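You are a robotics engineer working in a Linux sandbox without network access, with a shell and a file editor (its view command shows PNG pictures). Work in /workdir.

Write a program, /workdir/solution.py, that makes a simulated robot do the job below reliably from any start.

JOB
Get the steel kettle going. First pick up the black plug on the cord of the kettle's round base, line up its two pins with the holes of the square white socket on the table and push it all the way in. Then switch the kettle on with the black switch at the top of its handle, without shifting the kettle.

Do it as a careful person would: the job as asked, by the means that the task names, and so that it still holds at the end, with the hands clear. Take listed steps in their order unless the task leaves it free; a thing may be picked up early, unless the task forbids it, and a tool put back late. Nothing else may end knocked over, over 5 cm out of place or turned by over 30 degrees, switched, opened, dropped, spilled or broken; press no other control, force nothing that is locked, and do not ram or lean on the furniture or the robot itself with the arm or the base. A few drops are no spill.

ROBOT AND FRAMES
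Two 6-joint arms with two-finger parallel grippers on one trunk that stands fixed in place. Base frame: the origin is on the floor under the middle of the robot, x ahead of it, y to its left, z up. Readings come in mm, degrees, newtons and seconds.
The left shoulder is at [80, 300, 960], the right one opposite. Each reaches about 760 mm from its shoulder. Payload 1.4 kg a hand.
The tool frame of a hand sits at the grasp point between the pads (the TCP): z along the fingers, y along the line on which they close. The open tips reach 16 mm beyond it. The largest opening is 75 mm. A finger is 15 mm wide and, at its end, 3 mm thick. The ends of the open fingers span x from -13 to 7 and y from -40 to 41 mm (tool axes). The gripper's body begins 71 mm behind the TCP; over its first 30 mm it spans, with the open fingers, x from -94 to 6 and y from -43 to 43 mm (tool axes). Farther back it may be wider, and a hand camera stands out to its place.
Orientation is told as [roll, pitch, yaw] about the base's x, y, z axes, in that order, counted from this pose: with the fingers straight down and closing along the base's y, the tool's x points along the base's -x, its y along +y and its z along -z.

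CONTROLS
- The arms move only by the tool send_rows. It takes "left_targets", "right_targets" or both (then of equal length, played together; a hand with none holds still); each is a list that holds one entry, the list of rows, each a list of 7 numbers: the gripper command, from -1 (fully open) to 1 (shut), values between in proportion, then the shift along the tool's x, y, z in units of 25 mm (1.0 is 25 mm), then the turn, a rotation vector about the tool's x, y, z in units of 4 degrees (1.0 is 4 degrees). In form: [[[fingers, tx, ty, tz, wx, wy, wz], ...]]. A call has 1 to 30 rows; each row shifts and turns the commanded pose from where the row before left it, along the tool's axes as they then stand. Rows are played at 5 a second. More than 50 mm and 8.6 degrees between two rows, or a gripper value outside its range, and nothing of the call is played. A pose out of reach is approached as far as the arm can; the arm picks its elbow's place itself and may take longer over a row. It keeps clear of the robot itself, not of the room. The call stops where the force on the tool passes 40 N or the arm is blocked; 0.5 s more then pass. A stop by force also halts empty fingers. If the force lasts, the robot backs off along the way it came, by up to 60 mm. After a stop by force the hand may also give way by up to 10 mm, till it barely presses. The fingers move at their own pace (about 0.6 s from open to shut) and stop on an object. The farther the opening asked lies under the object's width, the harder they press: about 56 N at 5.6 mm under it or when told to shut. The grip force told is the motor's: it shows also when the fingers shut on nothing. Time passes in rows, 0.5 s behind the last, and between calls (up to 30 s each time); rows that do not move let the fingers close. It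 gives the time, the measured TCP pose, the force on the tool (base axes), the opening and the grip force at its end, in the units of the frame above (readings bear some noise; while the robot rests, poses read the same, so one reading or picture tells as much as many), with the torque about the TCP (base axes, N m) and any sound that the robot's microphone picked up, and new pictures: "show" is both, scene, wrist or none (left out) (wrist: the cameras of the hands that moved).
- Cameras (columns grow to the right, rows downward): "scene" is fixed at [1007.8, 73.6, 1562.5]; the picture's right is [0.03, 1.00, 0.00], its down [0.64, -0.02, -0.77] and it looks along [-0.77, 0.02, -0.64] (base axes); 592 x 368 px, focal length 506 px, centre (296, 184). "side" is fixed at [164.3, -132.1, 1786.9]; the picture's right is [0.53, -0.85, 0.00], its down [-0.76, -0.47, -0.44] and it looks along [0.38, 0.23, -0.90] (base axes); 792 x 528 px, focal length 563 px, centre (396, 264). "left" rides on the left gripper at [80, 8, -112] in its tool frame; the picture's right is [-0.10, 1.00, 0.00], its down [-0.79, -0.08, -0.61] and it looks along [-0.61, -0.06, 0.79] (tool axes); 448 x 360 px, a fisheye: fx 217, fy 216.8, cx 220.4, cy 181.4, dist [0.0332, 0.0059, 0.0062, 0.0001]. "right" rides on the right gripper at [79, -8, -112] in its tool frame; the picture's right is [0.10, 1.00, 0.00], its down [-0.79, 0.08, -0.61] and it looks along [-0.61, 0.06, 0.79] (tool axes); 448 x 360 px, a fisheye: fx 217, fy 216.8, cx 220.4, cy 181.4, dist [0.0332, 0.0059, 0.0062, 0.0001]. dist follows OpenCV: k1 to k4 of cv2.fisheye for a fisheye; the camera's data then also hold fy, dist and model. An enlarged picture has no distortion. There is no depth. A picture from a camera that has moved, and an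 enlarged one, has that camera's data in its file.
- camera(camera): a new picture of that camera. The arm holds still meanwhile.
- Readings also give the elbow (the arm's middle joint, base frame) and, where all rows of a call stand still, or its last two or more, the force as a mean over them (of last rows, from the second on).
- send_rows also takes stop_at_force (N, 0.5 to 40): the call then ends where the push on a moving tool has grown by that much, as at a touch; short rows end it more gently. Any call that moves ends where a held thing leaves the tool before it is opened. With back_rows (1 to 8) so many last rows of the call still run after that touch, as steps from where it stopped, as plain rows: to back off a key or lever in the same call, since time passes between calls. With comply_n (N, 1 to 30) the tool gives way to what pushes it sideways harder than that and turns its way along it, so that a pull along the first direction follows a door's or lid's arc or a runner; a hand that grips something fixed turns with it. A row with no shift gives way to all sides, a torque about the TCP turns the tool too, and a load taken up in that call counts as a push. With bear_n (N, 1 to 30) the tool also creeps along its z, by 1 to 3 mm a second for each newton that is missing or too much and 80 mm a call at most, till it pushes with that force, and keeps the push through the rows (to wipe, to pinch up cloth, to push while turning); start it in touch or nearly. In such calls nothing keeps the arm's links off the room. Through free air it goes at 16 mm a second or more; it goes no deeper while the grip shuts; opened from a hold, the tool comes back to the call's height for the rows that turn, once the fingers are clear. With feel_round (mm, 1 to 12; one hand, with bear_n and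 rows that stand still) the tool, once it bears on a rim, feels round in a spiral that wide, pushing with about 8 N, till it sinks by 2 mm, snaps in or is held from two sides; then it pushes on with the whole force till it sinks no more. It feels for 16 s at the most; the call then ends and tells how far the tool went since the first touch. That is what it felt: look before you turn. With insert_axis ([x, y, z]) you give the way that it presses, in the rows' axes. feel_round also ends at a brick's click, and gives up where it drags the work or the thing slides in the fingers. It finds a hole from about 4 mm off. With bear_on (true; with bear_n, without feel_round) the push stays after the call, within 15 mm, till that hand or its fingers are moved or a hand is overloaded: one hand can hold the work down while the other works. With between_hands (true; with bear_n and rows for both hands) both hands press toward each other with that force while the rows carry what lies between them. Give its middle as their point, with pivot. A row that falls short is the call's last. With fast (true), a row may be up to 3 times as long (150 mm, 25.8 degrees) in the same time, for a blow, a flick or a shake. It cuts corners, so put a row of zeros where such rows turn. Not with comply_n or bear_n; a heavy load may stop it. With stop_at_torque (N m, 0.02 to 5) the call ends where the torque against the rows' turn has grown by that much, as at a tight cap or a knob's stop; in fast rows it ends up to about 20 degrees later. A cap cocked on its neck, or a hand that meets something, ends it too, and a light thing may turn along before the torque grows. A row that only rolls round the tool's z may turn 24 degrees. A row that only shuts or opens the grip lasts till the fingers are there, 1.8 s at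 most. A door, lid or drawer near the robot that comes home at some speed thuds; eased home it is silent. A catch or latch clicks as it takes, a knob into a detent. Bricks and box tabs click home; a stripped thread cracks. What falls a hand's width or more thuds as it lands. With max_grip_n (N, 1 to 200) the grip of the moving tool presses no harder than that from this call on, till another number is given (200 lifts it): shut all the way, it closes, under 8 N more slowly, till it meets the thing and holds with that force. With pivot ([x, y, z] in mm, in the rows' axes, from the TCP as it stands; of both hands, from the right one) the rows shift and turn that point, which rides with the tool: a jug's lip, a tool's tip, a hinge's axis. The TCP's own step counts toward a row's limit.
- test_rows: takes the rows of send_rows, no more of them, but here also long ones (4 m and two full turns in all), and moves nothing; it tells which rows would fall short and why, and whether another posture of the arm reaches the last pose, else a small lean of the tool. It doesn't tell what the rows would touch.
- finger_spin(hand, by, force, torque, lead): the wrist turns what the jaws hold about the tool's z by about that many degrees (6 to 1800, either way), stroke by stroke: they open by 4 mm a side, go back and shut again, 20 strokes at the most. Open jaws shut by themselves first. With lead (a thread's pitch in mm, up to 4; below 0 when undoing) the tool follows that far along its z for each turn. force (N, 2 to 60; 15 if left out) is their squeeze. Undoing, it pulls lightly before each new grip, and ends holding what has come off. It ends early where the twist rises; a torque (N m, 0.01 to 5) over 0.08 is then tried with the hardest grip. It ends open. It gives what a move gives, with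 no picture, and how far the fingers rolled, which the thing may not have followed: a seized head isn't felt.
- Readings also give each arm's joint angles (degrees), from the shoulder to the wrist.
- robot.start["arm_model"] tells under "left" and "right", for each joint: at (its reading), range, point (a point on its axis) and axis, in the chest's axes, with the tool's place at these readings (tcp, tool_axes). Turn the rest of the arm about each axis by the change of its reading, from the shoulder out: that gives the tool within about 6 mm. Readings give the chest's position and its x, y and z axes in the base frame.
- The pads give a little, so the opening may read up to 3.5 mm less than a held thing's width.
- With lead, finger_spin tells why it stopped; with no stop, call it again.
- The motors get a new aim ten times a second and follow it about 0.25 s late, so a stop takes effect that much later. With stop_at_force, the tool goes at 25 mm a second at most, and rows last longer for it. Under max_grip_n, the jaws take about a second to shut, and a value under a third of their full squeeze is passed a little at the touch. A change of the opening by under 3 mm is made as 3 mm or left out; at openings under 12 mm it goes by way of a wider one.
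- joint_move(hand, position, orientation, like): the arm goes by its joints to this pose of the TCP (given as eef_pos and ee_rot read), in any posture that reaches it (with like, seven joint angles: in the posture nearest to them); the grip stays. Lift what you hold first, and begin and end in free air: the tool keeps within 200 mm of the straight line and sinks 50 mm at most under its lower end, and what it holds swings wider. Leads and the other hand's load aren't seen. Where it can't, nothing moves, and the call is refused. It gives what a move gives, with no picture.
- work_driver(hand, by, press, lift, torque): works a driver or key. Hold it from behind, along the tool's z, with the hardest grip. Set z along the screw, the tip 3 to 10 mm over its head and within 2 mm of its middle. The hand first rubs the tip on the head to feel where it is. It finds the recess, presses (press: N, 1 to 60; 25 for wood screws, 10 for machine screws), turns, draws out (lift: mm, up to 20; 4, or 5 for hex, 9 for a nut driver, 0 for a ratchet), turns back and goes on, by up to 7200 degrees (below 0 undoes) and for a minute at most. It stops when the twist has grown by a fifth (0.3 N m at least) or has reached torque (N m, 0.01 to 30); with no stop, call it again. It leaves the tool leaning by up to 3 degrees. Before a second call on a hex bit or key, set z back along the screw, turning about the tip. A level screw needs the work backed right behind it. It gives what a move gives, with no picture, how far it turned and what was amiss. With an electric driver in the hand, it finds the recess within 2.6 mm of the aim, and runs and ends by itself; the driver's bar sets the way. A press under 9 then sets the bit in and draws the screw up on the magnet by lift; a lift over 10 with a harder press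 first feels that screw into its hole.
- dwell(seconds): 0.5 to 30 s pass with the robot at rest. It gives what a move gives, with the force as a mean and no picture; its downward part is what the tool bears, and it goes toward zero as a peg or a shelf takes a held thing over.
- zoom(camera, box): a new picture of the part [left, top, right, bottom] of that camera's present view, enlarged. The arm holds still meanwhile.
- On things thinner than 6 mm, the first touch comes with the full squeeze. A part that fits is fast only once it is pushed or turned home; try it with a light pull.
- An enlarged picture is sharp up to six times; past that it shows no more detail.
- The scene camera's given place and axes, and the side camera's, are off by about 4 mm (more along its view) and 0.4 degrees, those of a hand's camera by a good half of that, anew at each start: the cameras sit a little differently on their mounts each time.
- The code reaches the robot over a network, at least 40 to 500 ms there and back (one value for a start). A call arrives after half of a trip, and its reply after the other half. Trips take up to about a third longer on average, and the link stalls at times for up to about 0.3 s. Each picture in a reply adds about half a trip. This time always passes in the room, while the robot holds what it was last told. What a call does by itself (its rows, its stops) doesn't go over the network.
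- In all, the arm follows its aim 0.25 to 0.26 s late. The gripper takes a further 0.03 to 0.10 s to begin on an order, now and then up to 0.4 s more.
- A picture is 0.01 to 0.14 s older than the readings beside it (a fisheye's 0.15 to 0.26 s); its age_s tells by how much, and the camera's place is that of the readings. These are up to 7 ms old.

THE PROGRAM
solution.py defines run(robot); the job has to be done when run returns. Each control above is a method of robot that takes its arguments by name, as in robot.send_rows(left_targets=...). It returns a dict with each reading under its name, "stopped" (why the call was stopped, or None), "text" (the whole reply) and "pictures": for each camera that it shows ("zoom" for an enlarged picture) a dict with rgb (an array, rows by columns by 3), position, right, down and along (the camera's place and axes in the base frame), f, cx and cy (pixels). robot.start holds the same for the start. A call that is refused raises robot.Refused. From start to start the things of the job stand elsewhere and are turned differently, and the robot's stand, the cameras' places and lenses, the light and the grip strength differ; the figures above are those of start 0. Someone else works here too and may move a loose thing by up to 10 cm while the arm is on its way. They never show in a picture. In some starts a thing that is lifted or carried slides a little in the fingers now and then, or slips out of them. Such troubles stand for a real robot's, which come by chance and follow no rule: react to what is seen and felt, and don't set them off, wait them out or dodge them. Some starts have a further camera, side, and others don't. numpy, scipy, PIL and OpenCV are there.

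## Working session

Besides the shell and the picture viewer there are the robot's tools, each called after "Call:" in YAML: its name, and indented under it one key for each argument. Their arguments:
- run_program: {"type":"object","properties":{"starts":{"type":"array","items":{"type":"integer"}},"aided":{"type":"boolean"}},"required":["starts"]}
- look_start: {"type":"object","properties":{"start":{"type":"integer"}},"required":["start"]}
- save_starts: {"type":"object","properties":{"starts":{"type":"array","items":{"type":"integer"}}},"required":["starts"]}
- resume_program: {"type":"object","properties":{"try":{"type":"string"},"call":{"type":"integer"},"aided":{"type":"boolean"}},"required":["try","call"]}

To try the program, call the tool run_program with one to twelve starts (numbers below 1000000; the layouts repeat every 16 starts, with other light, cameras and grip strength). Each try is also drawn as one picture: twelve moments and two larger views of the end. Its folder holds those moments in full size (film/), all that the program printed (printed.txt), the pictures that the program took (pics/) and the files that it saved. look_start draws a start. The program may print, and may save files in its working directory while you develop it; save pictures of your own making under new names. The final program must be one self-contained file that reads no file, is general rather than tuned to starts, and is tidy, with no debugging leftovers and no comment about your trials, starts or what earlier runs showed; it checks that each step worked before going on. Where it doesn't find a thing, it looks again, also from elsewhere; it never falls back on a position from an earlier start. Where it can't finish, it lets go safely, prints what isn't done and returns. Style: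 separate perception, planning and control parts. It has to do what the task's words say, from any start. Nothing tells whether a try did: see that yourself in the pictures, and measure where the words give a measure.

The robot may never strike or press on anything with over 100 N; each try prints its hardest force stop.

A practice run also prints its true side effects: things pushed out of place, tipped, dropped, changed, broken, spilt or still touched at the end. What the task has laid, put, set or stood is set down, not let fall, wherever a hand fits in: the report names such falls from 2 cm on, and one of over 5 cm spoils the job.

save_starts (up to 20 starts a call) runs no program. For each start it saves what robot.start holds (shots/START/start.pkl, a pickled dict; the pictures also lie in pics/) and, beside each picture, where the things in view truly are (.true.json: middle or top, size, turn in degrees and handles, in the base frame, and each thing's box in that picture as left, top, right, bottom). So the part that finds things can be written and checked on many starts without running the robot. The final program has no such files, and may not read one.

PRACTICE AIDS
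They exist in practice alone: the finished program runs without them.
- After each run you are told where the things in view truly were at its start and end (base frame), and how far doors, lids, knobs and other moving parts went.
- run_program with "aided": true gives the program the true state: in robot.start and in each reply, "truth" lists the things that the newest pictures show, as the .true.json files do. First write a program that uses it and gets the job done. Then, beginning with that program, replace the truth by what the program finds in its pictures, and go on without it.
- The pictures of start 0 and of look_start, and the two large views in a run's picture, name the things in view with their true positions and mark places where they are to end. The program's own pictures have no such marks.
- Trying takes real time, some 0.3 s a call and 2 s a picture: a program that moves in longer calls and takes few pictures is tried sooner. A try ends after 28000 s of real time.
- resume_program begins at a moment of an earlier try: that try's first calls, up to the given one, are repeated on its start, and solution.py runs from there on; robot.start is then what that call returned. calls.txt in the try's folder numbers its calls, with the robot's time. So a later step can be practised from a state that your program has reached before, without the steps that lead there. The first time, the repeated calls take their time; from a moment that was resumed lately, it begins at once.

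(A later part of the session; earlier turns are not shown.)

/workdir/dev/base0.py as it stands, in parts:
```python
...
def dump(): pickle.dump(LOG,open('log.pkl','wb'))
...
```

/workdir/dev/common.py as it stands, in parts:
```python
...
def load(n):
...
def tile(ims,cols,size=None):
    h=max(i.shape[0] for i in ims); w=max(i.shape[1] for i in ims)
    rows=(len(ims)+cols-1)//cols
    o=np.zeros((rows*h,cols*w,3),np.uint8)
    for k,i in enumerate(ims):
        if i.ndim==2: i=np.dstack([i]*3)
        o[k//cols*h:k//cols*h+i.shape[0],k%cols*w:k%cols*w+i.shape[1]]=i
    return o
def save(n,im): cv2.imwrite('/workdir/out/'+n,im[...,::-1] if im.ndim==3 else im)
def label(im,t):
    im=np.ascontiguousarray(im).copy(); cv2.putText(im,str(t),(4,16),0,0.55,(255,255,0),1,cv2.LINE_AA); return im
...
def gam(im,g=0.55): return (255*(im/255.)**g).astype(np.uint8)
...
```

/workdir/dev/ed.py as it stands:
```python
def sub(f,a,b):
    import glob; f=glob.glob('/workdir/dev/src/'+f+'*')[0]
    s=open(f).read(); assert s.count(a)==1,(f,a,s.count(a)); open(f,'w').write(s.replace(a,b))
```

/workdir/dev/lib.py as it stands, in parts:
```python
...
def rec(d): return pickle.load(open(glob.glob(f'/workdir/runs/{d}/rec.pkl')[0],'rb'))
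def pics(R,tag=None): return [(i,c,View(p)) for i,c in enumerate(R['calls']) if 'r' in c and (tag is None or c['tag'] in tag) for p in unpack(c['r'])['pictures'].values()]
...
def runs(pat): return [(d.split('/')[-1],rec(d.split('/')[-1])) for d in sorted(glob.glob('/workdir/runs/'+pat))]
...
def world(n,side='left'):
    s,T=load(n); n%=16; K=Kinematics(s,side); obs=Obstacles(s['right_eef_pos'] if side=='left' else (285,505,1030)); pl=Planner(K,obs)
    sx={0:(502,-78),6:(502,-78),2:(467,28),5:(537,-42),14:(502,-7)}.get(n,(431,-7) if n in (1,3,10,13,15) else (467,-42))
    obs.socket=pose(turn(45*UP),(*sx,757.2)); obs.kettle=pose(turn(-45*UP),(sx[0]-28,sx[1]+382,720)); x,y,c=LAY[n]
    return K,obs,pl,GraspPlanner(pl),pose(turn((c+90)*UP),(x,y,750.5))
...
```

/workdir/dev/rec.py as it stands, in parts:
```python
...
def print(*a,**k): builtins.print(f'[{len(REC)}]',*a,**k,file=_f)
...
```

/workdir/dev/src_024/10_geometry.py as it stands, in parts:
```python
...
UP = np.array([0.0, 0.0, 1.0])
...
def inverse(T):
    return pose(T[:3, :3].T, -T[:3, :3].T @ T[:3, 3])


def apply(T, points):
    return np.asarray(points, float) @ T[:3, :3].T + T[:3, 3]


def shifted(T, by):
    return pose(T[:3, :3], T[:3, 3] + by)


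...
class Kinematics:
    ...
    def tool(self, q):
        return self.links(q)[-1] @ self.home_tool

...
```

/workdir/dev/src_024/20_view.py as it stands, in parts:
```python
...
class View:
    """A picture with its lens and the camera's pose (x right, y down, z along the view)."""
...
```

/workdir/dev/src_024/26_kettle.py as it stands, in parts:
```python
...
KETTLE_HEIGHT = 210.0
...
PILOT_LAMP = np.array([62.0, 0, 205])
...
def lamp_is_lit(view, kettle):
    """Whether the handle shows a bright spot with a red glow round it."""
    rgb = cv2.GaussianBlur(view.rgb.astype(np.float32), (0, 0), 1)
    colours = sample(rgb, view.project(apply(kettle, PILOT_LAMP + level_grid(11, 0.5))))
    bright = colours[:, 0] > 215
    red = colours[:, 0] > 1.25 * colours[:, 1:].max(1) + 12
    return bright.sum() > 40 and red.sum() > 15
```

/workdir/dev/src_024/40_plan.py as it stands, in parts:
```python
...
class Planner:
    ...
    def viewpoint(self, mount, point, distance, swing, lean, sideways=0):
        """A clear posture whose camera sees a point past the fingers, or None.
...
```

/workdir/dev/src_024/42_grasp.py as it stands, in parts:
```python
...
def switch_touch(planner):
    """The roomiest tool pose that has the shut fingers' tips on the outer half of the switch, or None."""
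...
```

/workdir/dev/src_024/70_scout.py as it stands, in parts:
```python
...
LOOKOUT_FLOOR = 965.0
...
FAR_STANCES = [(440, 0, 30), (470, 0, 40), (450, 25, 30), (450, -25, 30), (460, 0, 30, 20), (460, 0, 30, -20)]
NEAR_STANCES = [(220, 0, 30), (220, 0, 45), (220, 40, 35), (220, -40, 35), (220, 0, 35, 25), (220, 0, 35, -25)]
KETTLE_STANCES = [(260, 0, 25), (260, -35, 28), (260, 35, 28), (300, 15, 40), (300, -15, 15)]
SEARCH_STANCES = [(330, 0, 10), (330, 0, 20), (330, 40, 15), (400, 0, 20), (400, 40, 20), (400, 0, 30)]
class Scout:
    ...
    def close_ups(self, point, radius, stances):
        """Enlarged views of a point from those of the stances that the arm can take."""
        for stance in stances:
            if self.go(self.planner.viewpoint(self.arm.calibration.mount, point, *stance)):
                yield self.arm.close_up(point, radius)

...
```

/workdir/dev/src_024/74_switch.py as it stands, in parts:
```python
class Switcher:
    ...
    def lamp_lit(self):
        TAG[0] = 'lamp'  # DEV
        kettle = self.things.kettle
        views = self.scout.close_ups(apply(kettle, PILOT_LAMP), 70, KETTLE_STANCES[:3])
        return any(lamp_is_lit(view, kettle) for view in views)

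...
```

```bash
cd /workdir/dev && sed -n 28,41p ../runs/024_start254/log.txt | cut -c1-200; python - <<'E'
from lib import *
R=rec('024_start254')
ims=[label(cv2.resize(gam(v.rgb,.6),(400,400)),f"{i} {c['tag']}") for i,c,v in pics(R) if 96<=i<=133 and c['name']=='zoom']
save('a.png',tile([ims[k] for k in (0,2,5,6,8,10,12,13)],4))
E
```

```text
[80]    lid 0.32 [479.64 376.49 724.49] [ 92.69 265.36]
[80]    mark [547.51 304.18 935.21] 0.925023894904975
[80] grasp yaw 48 lean 27 tilt 1 cord 11
[85]    refit 0.9 [426.67 128.53 753.71] [ -1.91  -2.62 102.03] [-1.1  3.8 -1.3 -3.2 -2.6  1. ] {'centre': [425.0, 133.0, 741.0], 'yaw': 102.0, 'tilt': 1}
[87]    refit 0.93 [428.31 128.32 754.69] [ -2.16   1.79 102.36] [-0.5 -1.6  1.  -0.2  4.4  0.5] {'centre': [425.0, 133.0, 741.0], 'yaw': 102.0, 'tilt': 1}
[89]    refit 0.93 [428.25 130.42 753.08] [ -0.55   1.59 101.79] [ 2.1 -0.3 -1.6  1.6 -0.2 -0.6] {'centre': [425.0, 133.0, 741.0], 'yaw': 102.0, 'tilt': 1}
[91]    refit 0.93 [429.89 130.06 754.53] [ -0.99   1.   102.07] [-0.7 -1.5  1.4 -0.4 -0.6  0.3] {'centre': [425.0, 133.0, 741.0], 'yaw': 102.0, 'tilt': 1}
[93]    refit 0.94 [429.3  129.94 754.45] [ -0.9    1.13 102.3 ] [ 0.   0.6 -0.1  0.1  0.1  0.2] {'centre': [425.0, 133.0, 741.0], 'yaw': 102.0, 'tilt': 1}
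[93] held 53.2 [ 0.1 -0.4  0.9  1.4 -0.8  0.1]
[96]    refit 0.97 [505.86  -6.82 812.02] [  -0.5    -0.86 -136.11] [-0.1 -0.  -0.4  0.1 -0.7 -1. ] {'centre': [501.0, -4.0, 797.0], 'yaw': -136.0, 'tilt': 1}
[96] carried 135 lean 27 pad [0.  0.5 1.5] 53.2
[98]    refit 0.93 [509.1   -9.64 810.45] [  -0.03    0.51 -135.41] [-0.2 -0.1  0.   0.1  0.5  0.3] {'centre': [504.0, -6.0, 795.0], 'yaw': -136.0, 'tilt': 1}
[98]    socket share 1 0.97 [-0.49 -0.47  0.87 -0.23  0.08 -0.14]
[98]    sight [-1.8  0.6 16.9] [-0.3  0.6  0.1] F [-2.  3. -0.]Traceback (most recent call last):
  File "<stdin>", line 4, in <module>
IndexError: list index out of range
```

View /workdir/out/a.png

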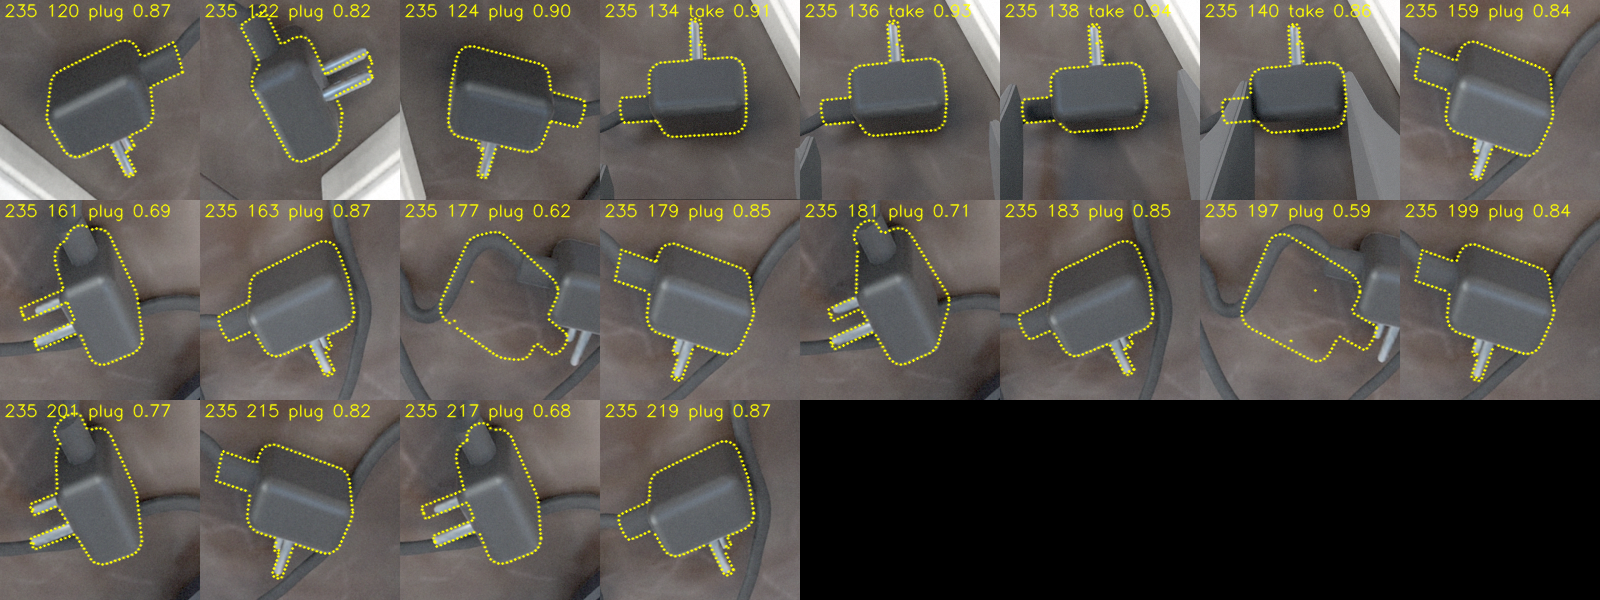

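View /workdir/runs/024_start254/film.png

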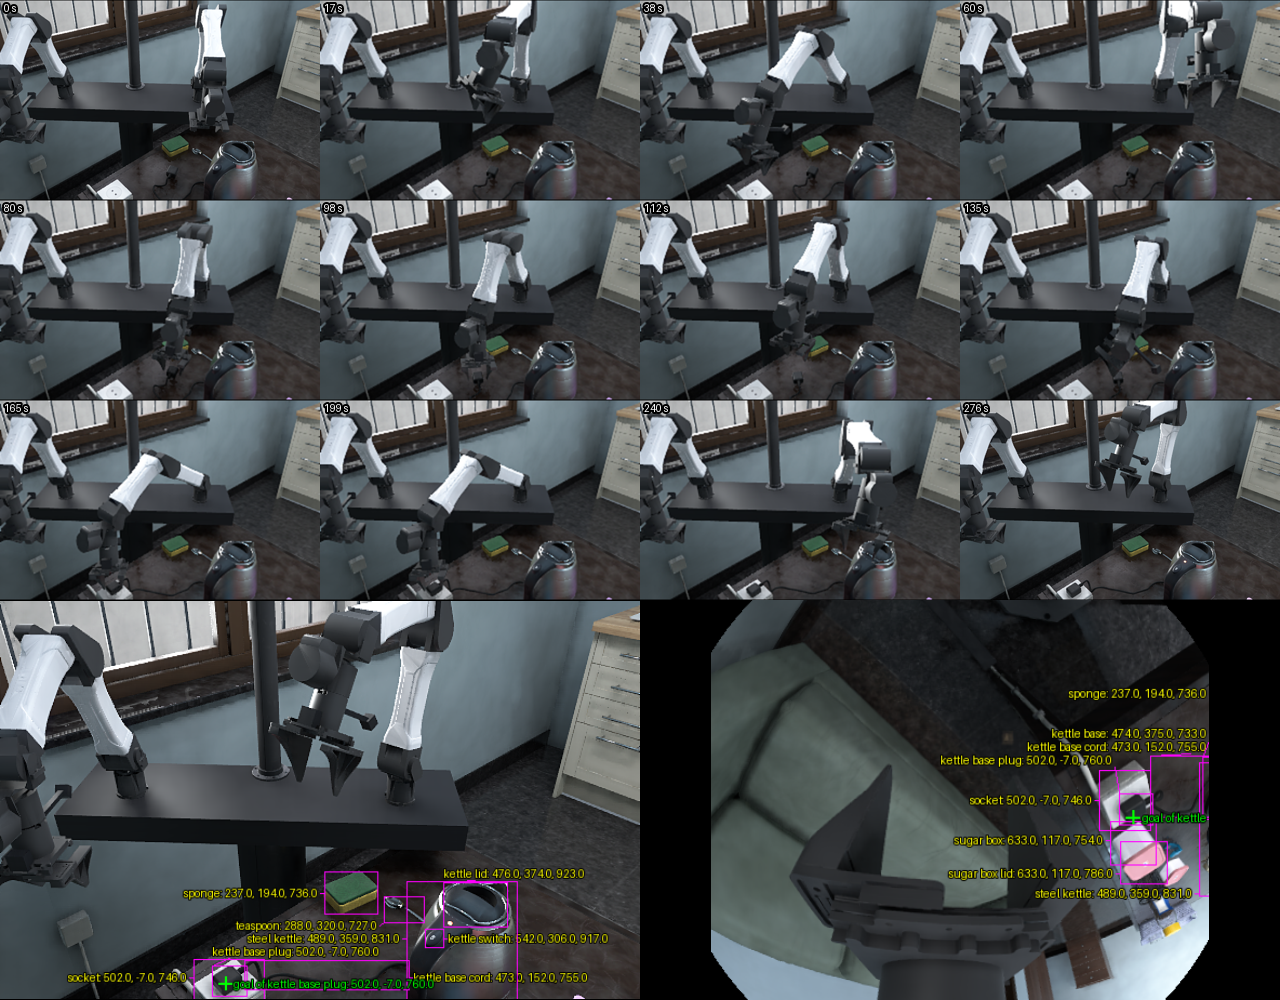

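```bash
cd /workdir/dev && python - <<'E'
from lib import *
R=rec('024_start254')
ims=[label(cv2.resize(gam(v.rgb,.6),(400,400)),f"{i} {c['tag']}") for i,c,v in pics(R) if 94<=i<=133 and c['name']=='zoom']
print(len(ims))
save('a.png',tile([ims[k] for k in (0,2,5,6,8,10,12,13)],4))
E
```

```text
14
```

View /workdir/out/a.png

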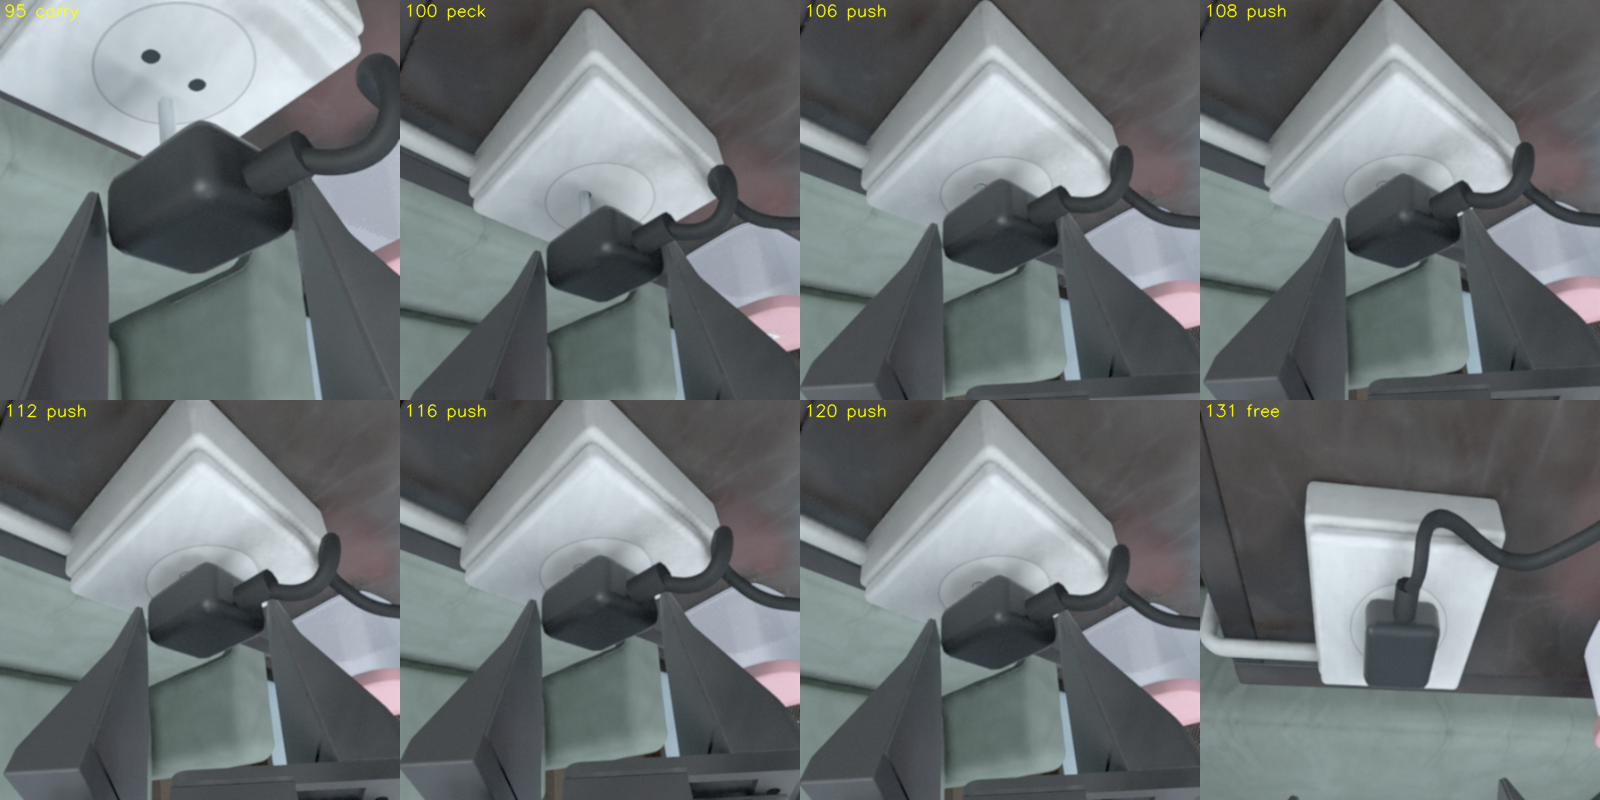

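```bash
cd /workdir/dev && python - <<'E'
from lib import *
R=rec('023_start245')
ims=[label(cv2.resize(v.rgb,(400,400)),f"{i} {c['tag']}") for i,c,v in pics(R) if (217<=i<=226 or i>=250) and c['name']=='zoom']
print(len(ims))
save('a.png',tile(ims[:12],4))
E
```

```text
4
```

View /workdir/out/a.png

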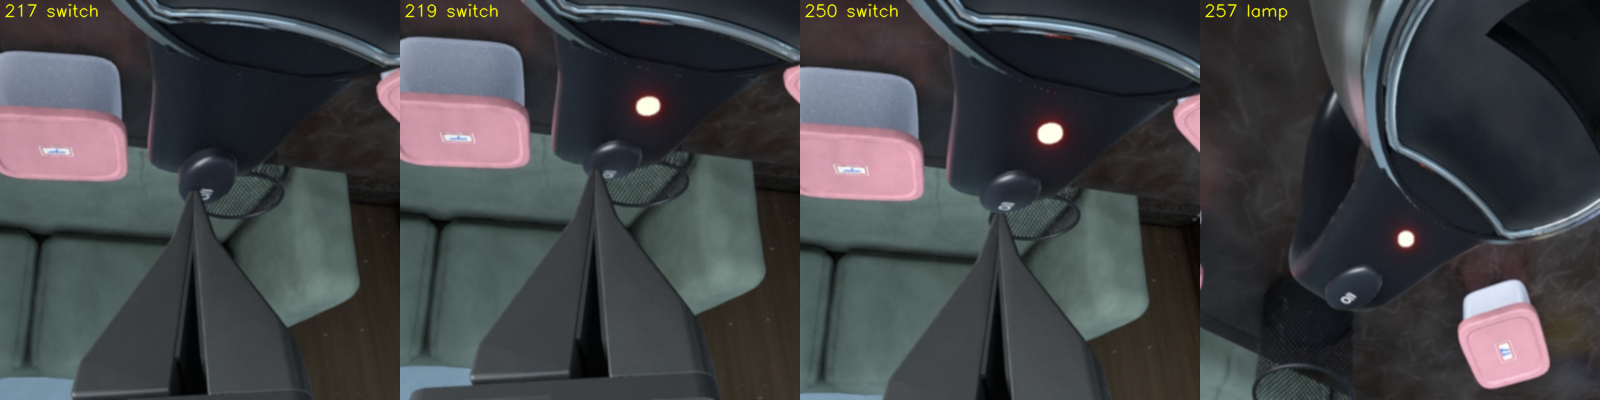

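```bash
cd /workdir/dev && cat > stances.py <<'E'
from lib import *
rng=np.random.default_rng(0)
offs=[];dS=[]
for d,R in runs('02[0-4]_*'):
    so=[t for t in R['start']['truth'] if t['name']=='socket'][0]
    offs.append(R['extra']['offsets']); dS.append(R['extra']['S'][:3,3]-np.r_[so['centre'][:2],757.2])
offs=np.array(offs);dS=np.array(dS); print(offs.mean(0),offs.std(0),dS.mean(0),dS.std(0))
pickle.dump((offs,dS),open('scatter.pkl','wb'))
E
python stances.py; cat > st2.py <<'E'
from lib import *
offs,dS=pickle.load(open('scatter.pkl','rb')); rng=np.random.default_rng(0)
for n in (0,1,2,4,5,14):
    rows=[]
    for k in range(40):
        K,obs,pl,gp,plug=world(n); K.offsets=offs.mean(0)+1.3*offs.std(0)*rng.normal(size=6); d=dS.mean(0)+1.3*dS.std(0)*rng.normal(size=3)
        obs.socket=shifted(obs.socket,d); kettle=shifted(obs.kettle,d); obs.kettle=None; pl.floor=LOOKOUT_FLOOR
        s,_=load(n); mount=inverse(K.tool(np.delete(s['left_joint angles'],2)))@View(s['pictures']['left']).pose
        cnt=lambda p,S:sum(pl.viewpoint(mount,p,*st) is not None for st in S)
        a=cnt(obs.socket[:3,3]-10*UP,FAR_STANCES); b=cnt(kettle[:3,3]+KETTLE_HEIGHT*UP+np.r_[rng.normal(size=2)*10,0],KETTLE_STANCES)
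        obs.kettle=kettle; pl.floor=obs.table+75
        rows.append((a,b,cnt(obs.socket[:3,3]-10*UP,NEAR_STANCES),cnt(kettle[:3,3]+KETTLE_HEIGHT*UP,KETTLE_STANCES),cnt(apply(kettle,PILOT_LAMP),KETTLE_STANCES[:3]),cnt(apply(kettle,PILOT_LAMP),KETTLE_STANCES),switch_touch(pl) is not None))
    rows=np.array(rows); print(n,'min',rows.min(0),'mean',rows.mean(0))
E
python st2.py
```

```text
[-0.03 -0.12 -0.2   1.04  0.43 -1.95] [0.02 0.21 0.34 2.4  1.94 2.1 ] [-0.76 -0.43  4.59] [11.77  6.03  2.17]
0 min [3 2 2 2 0 1 1] mean [4.7  3.92 2.98 3.85 2.45 3.45 1.  ]
1 min [3 4 3 4 3 4 1] mean [4.6 4.  3.  4.  3.  4.  1. ]
2 min [3 2 3 2 1 2 1] mean [4.8  3.9  3.   3.92 2.9  3.9  1.  ]
4 min [3 2 3 2 1 2 1] mean [4.33 3.9  3.   3.9  2.85 3.85 1.  ]
5 min [3 1 3 1 0 1 1] mean [4.78 3.42 3.   3.52 1.4  2.4  1.  ]
14 min [3 3 3 2 0 1 1] mean [4.4  3.98 3.   3.95 2.75 3.75 1.  ]
```

```bash
cd /workdir/dev && cat > st3.py <<'E'
from lib import *
offs,dS=pickle.load(open('scatter.pkl','rb')); rng=np.random.default_rng(0)
print(offs.min(0),offs.max(0),dS.min(0),dS.max(0)); print(np.corrcoef(np.c_[offs,dS].T)[6:,:6])
for n in (0,2,5,14):
    rows=[]
    leans=(15,25,33,41,49,57)
    for k in range(30):
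        K,obs,pl,gp,plug=world(n); K.offsets=offs.mean(0)+1.5*offs.std(0)*rng.normal(size=6); d=dS.mean(0)+1.5*dS.std(0)*rng.normal(size=3)
        obs.socket=shifted(obs.socket,d); kettle=shifted(obs.kettle,d); obs.kettle=None; pl.floor=LOOKOUT_FLOOR
        s,_=load(n); mount=inverse(K.tool(np.delete(s['left_joint angles'],2)))@View(s['pictures']['left']).pose
        rows.append([[pl.viewpoint(mount,kettle[:3,3]+KETTLE_HEIGHT*UP,dist,sw,l) is not None for l in leans] for dist,sw in ((260,0),(260,-35),(260,35),(300,15),(300,-15),(230,0))])
    print(n,leans); print(np.mean(rows,0))
print(K.limits)
E
python st3.py
```

```text
[-0.06 -0.5  -0.98 -4.04 -3.01 -5.47] [0.01 0.18 0.35 5.27 4.18 1.65] [-22.02 -12.2    0.53] [20.68 12.07  9.23]
[[ 0.47  0.01 -0.6  -0.96  0.48  0.21]
 [ 0.41 -0.5  -0.07 -0.19  0.96 -0.1 ]
 [-0.31 -0.18  0.27  0.54 -0.06 -0.07]]
0 (15, 25, 33, 41, 49, 57)
[[0.03 1.   1.   1.   1.   1.  ]
 [0.   0.7  1.   1.   1.   1.  ]
 [0.   0.67 1.   1.   1.   1.  ]
 [0.   0.6  1.   1.   1.   1.  ]
 [0.   0.6  1.   1.   1.   1.  ]
 [0.2  1.   1.   1.   1.   0.2 ]]
2 (15, 25, 33, 41, 49, 57)
[[0.03 1.   1.   1.   1.   0.97]
 [0.   0.9  1.   1.   1.   0.97]
 [0.   0.87 1.   1.   1.   0.97]
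 [0.   0.67 1.   1.   1.   1.  ]
 [0.   0.67 1.   1.   1.   1.  ]
 [0.43 1.   1.   1.   1.   0.13]]
5 (15, 25, 33, 41, 49, 57)
[[0.   1.   1.   1.   1.   1.  ]
 [0.   0.3  1.   1.   1.   1.  ]
 [0.   0.23 1.   1.   1.   1.  ]
 [0.   0.27 1.   1.   1.   1.  ]
 [0.   0.27 1.   1.   1.   1.  ]
 [0.   1.   1.   1.   1.   0.37]]
14 (15, 25, 33, 41, 49, 57)
[[0.   1.   1.   1.   1.   1.  ]
 [0.   0.57 1.   1.   1.   1.  ]
 [0.   0.53 1.   1.   1.   1.  ]
 [0.   0.43 1.   1.   1.   1.  ]
 [0.   0.5  1.   1.   1.   1.  ]
 [0.03 1.   1.   1.   1.   0.13]]
[[-148.  173.]
 [ -88.  118.]
 [   2.  175.]
 [ -88.   88.]
 [   2.  178.]
 [-118.  118.]]
```

```bash
cd /workdir/dev && cat ed.py && python - <<'E'
from ed import *
sub('70','KETTLE_STANCES = [(260, 0, 25), (260, -35, 28), (260, 35, 28), (300, 15, 40), (300, -15, 15)]','KETTLE_STANCES = [(260, 0, 28), (260, -35, 33), (260, 35, 33), (300, 15, 40), (300, -15, 40), (260, 0, 48)]')
sub('74','''        views = self.scout.close_ups(apply(kettle, PILOT_LAMP), 70, KETTLE_STANCES[:3])
        return any(lamp_is_lit(view, kettle) for view in views)''','''        views = self.scout.close_ups(apply(kettle, PILOT_LAMP), 70, KETTLE_STANCES)
        return any(lamp_is_lit(view, kettle) for view in itertools.islice(views, 3))''')
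E
cat > st2.py <<'E'
from lib import *
offs,dS=pickle.load(open('scatter.pkl','rb')); rng=np.random.default_rng(0); X=np.c_[offs,dS]
for n in range(16):
    rows=[]; s,_=load(n)
    for k in range(24):
        x=rng.multivariate_normal(X.mean(0),1.4**2*np.cov(X.T))
        K,obs,pl,gp,plug=world(n); K.offsets=x[:6]; d=x[6:]
        obs.socket=shifted(obs.socket,d); kettle=shifted(obs.kettle,d); obs.kettle=None; pl.floor=LOOKOUT_FLOOR; plug=shifted(plug,d)
        mount=inverse(K.tool(np.delete(s['left_joint angles'],2)))@View(s['pictures']['left']).pose
        cnt=lambda p,S:sum(pl.viewpoint(mount,p,*st) is not None for st in S)
        a=cnt(obs.socket[:3,3]-10*UP,FAR_STANCES); b=cnt(kettle[:3,3]+KETTLE_HEIGHT*UP+np.r_[rng.normal(size=2)*10,0],KETTLE_STANCES)
        obs.kettle=kettle; pl.floor=obs.table+75
        sw=sum(cnt(plug[:3,3],[(220, swing, 15), (240, swing, 25), (300, swing, 15), (380, swing, 20)])>0 for swing in (0, 45, -45, 85, -85, 20))
        rows.append((a,b,cnt(obs.socket[:3,3]-10*UP,NEAR_STANCES),cnt(apply(kettle,PILOT_LAMP),KETTLE_STANCES),cnt(plug[:3,3],SEARCH_STANCES),sw,switch_touch(pl) is not None))
    rows=np.array(rows); print(n,'min',rows.min(0),'mean',rows.mean(0))
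E
python st2.py
```

```text
def sub(f,a,b):
    import glob; f=glob.glob('/workdir/dev/src/'+f+'*')[0]
    s=open(f).read(); assert s.count(a)==1,(f,a,s.count(a)); open(f,'w').write(s.replace(a,b))
0 min [3 6 3 6 6 5 1] mean [4.88 6.   3.   6.   6.   5.   1.  ]
1 min [3 6 3 6 6 6 1] mean [4.96 6.   3.   6.   6.   6.   1.  ]
2 min [3 6 3 6 6 6 1] mean [4.67 6.   3.   6.   6.   6.   1.  ]
3 min [3 6 3 6 6 6 1] mean [4.75 6.   3.   6.   6.   6.   1.  ]
4 min [3 6 3 6 6 6 1] mean [4.75 6.   3.   6.   6.   6.   1.  ]
5 min [3 6 3 6 6 6 1] mean [5.29 6.   3.   6.   6.   6.   1.  ]
6 min [3 6 3 6 3 4 1] mean [5.25 6.   3.   6.   5.29 5.79 1.  ]
7 min [3 6 3 6 6 5 1] mean [4.08 6.   3.   6.   6.   5.   1.  ]
8 min [3 6 3 6 6 6 1] mean [4.21 6.   3.   6.   6.   6.   1.  ]
9 min [3 6 3 6 6 5 1] mean [4.58 6.   3.   6.   6.   5.   1.  ]
10 min [3 6 3 6 6 6 1] mean [4.79 6.   3.   6.   6.   6.   1.  ]
11 min [3 6 3 6 6 5 1] mean [4.54 6.   3.   6.   6.   5.   1.  ]
12 min [3 6 3 6 6 6 1] mean [5.17 6.   3.   6.   6.   6.   1.  ]
13 min [3 6 3 6 6 6 1] mean [4.04 6.   3.   6.   6.   6.   1.  ]
14 min [3 6 3 6 6 6 1] mean [4.92 6.   3.   6.   6.   6.   1.  ]
15 min [3 6 3 6 6 6 1] mean [5.08 6.   3.   6.   6.   6.   1.  ]
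```

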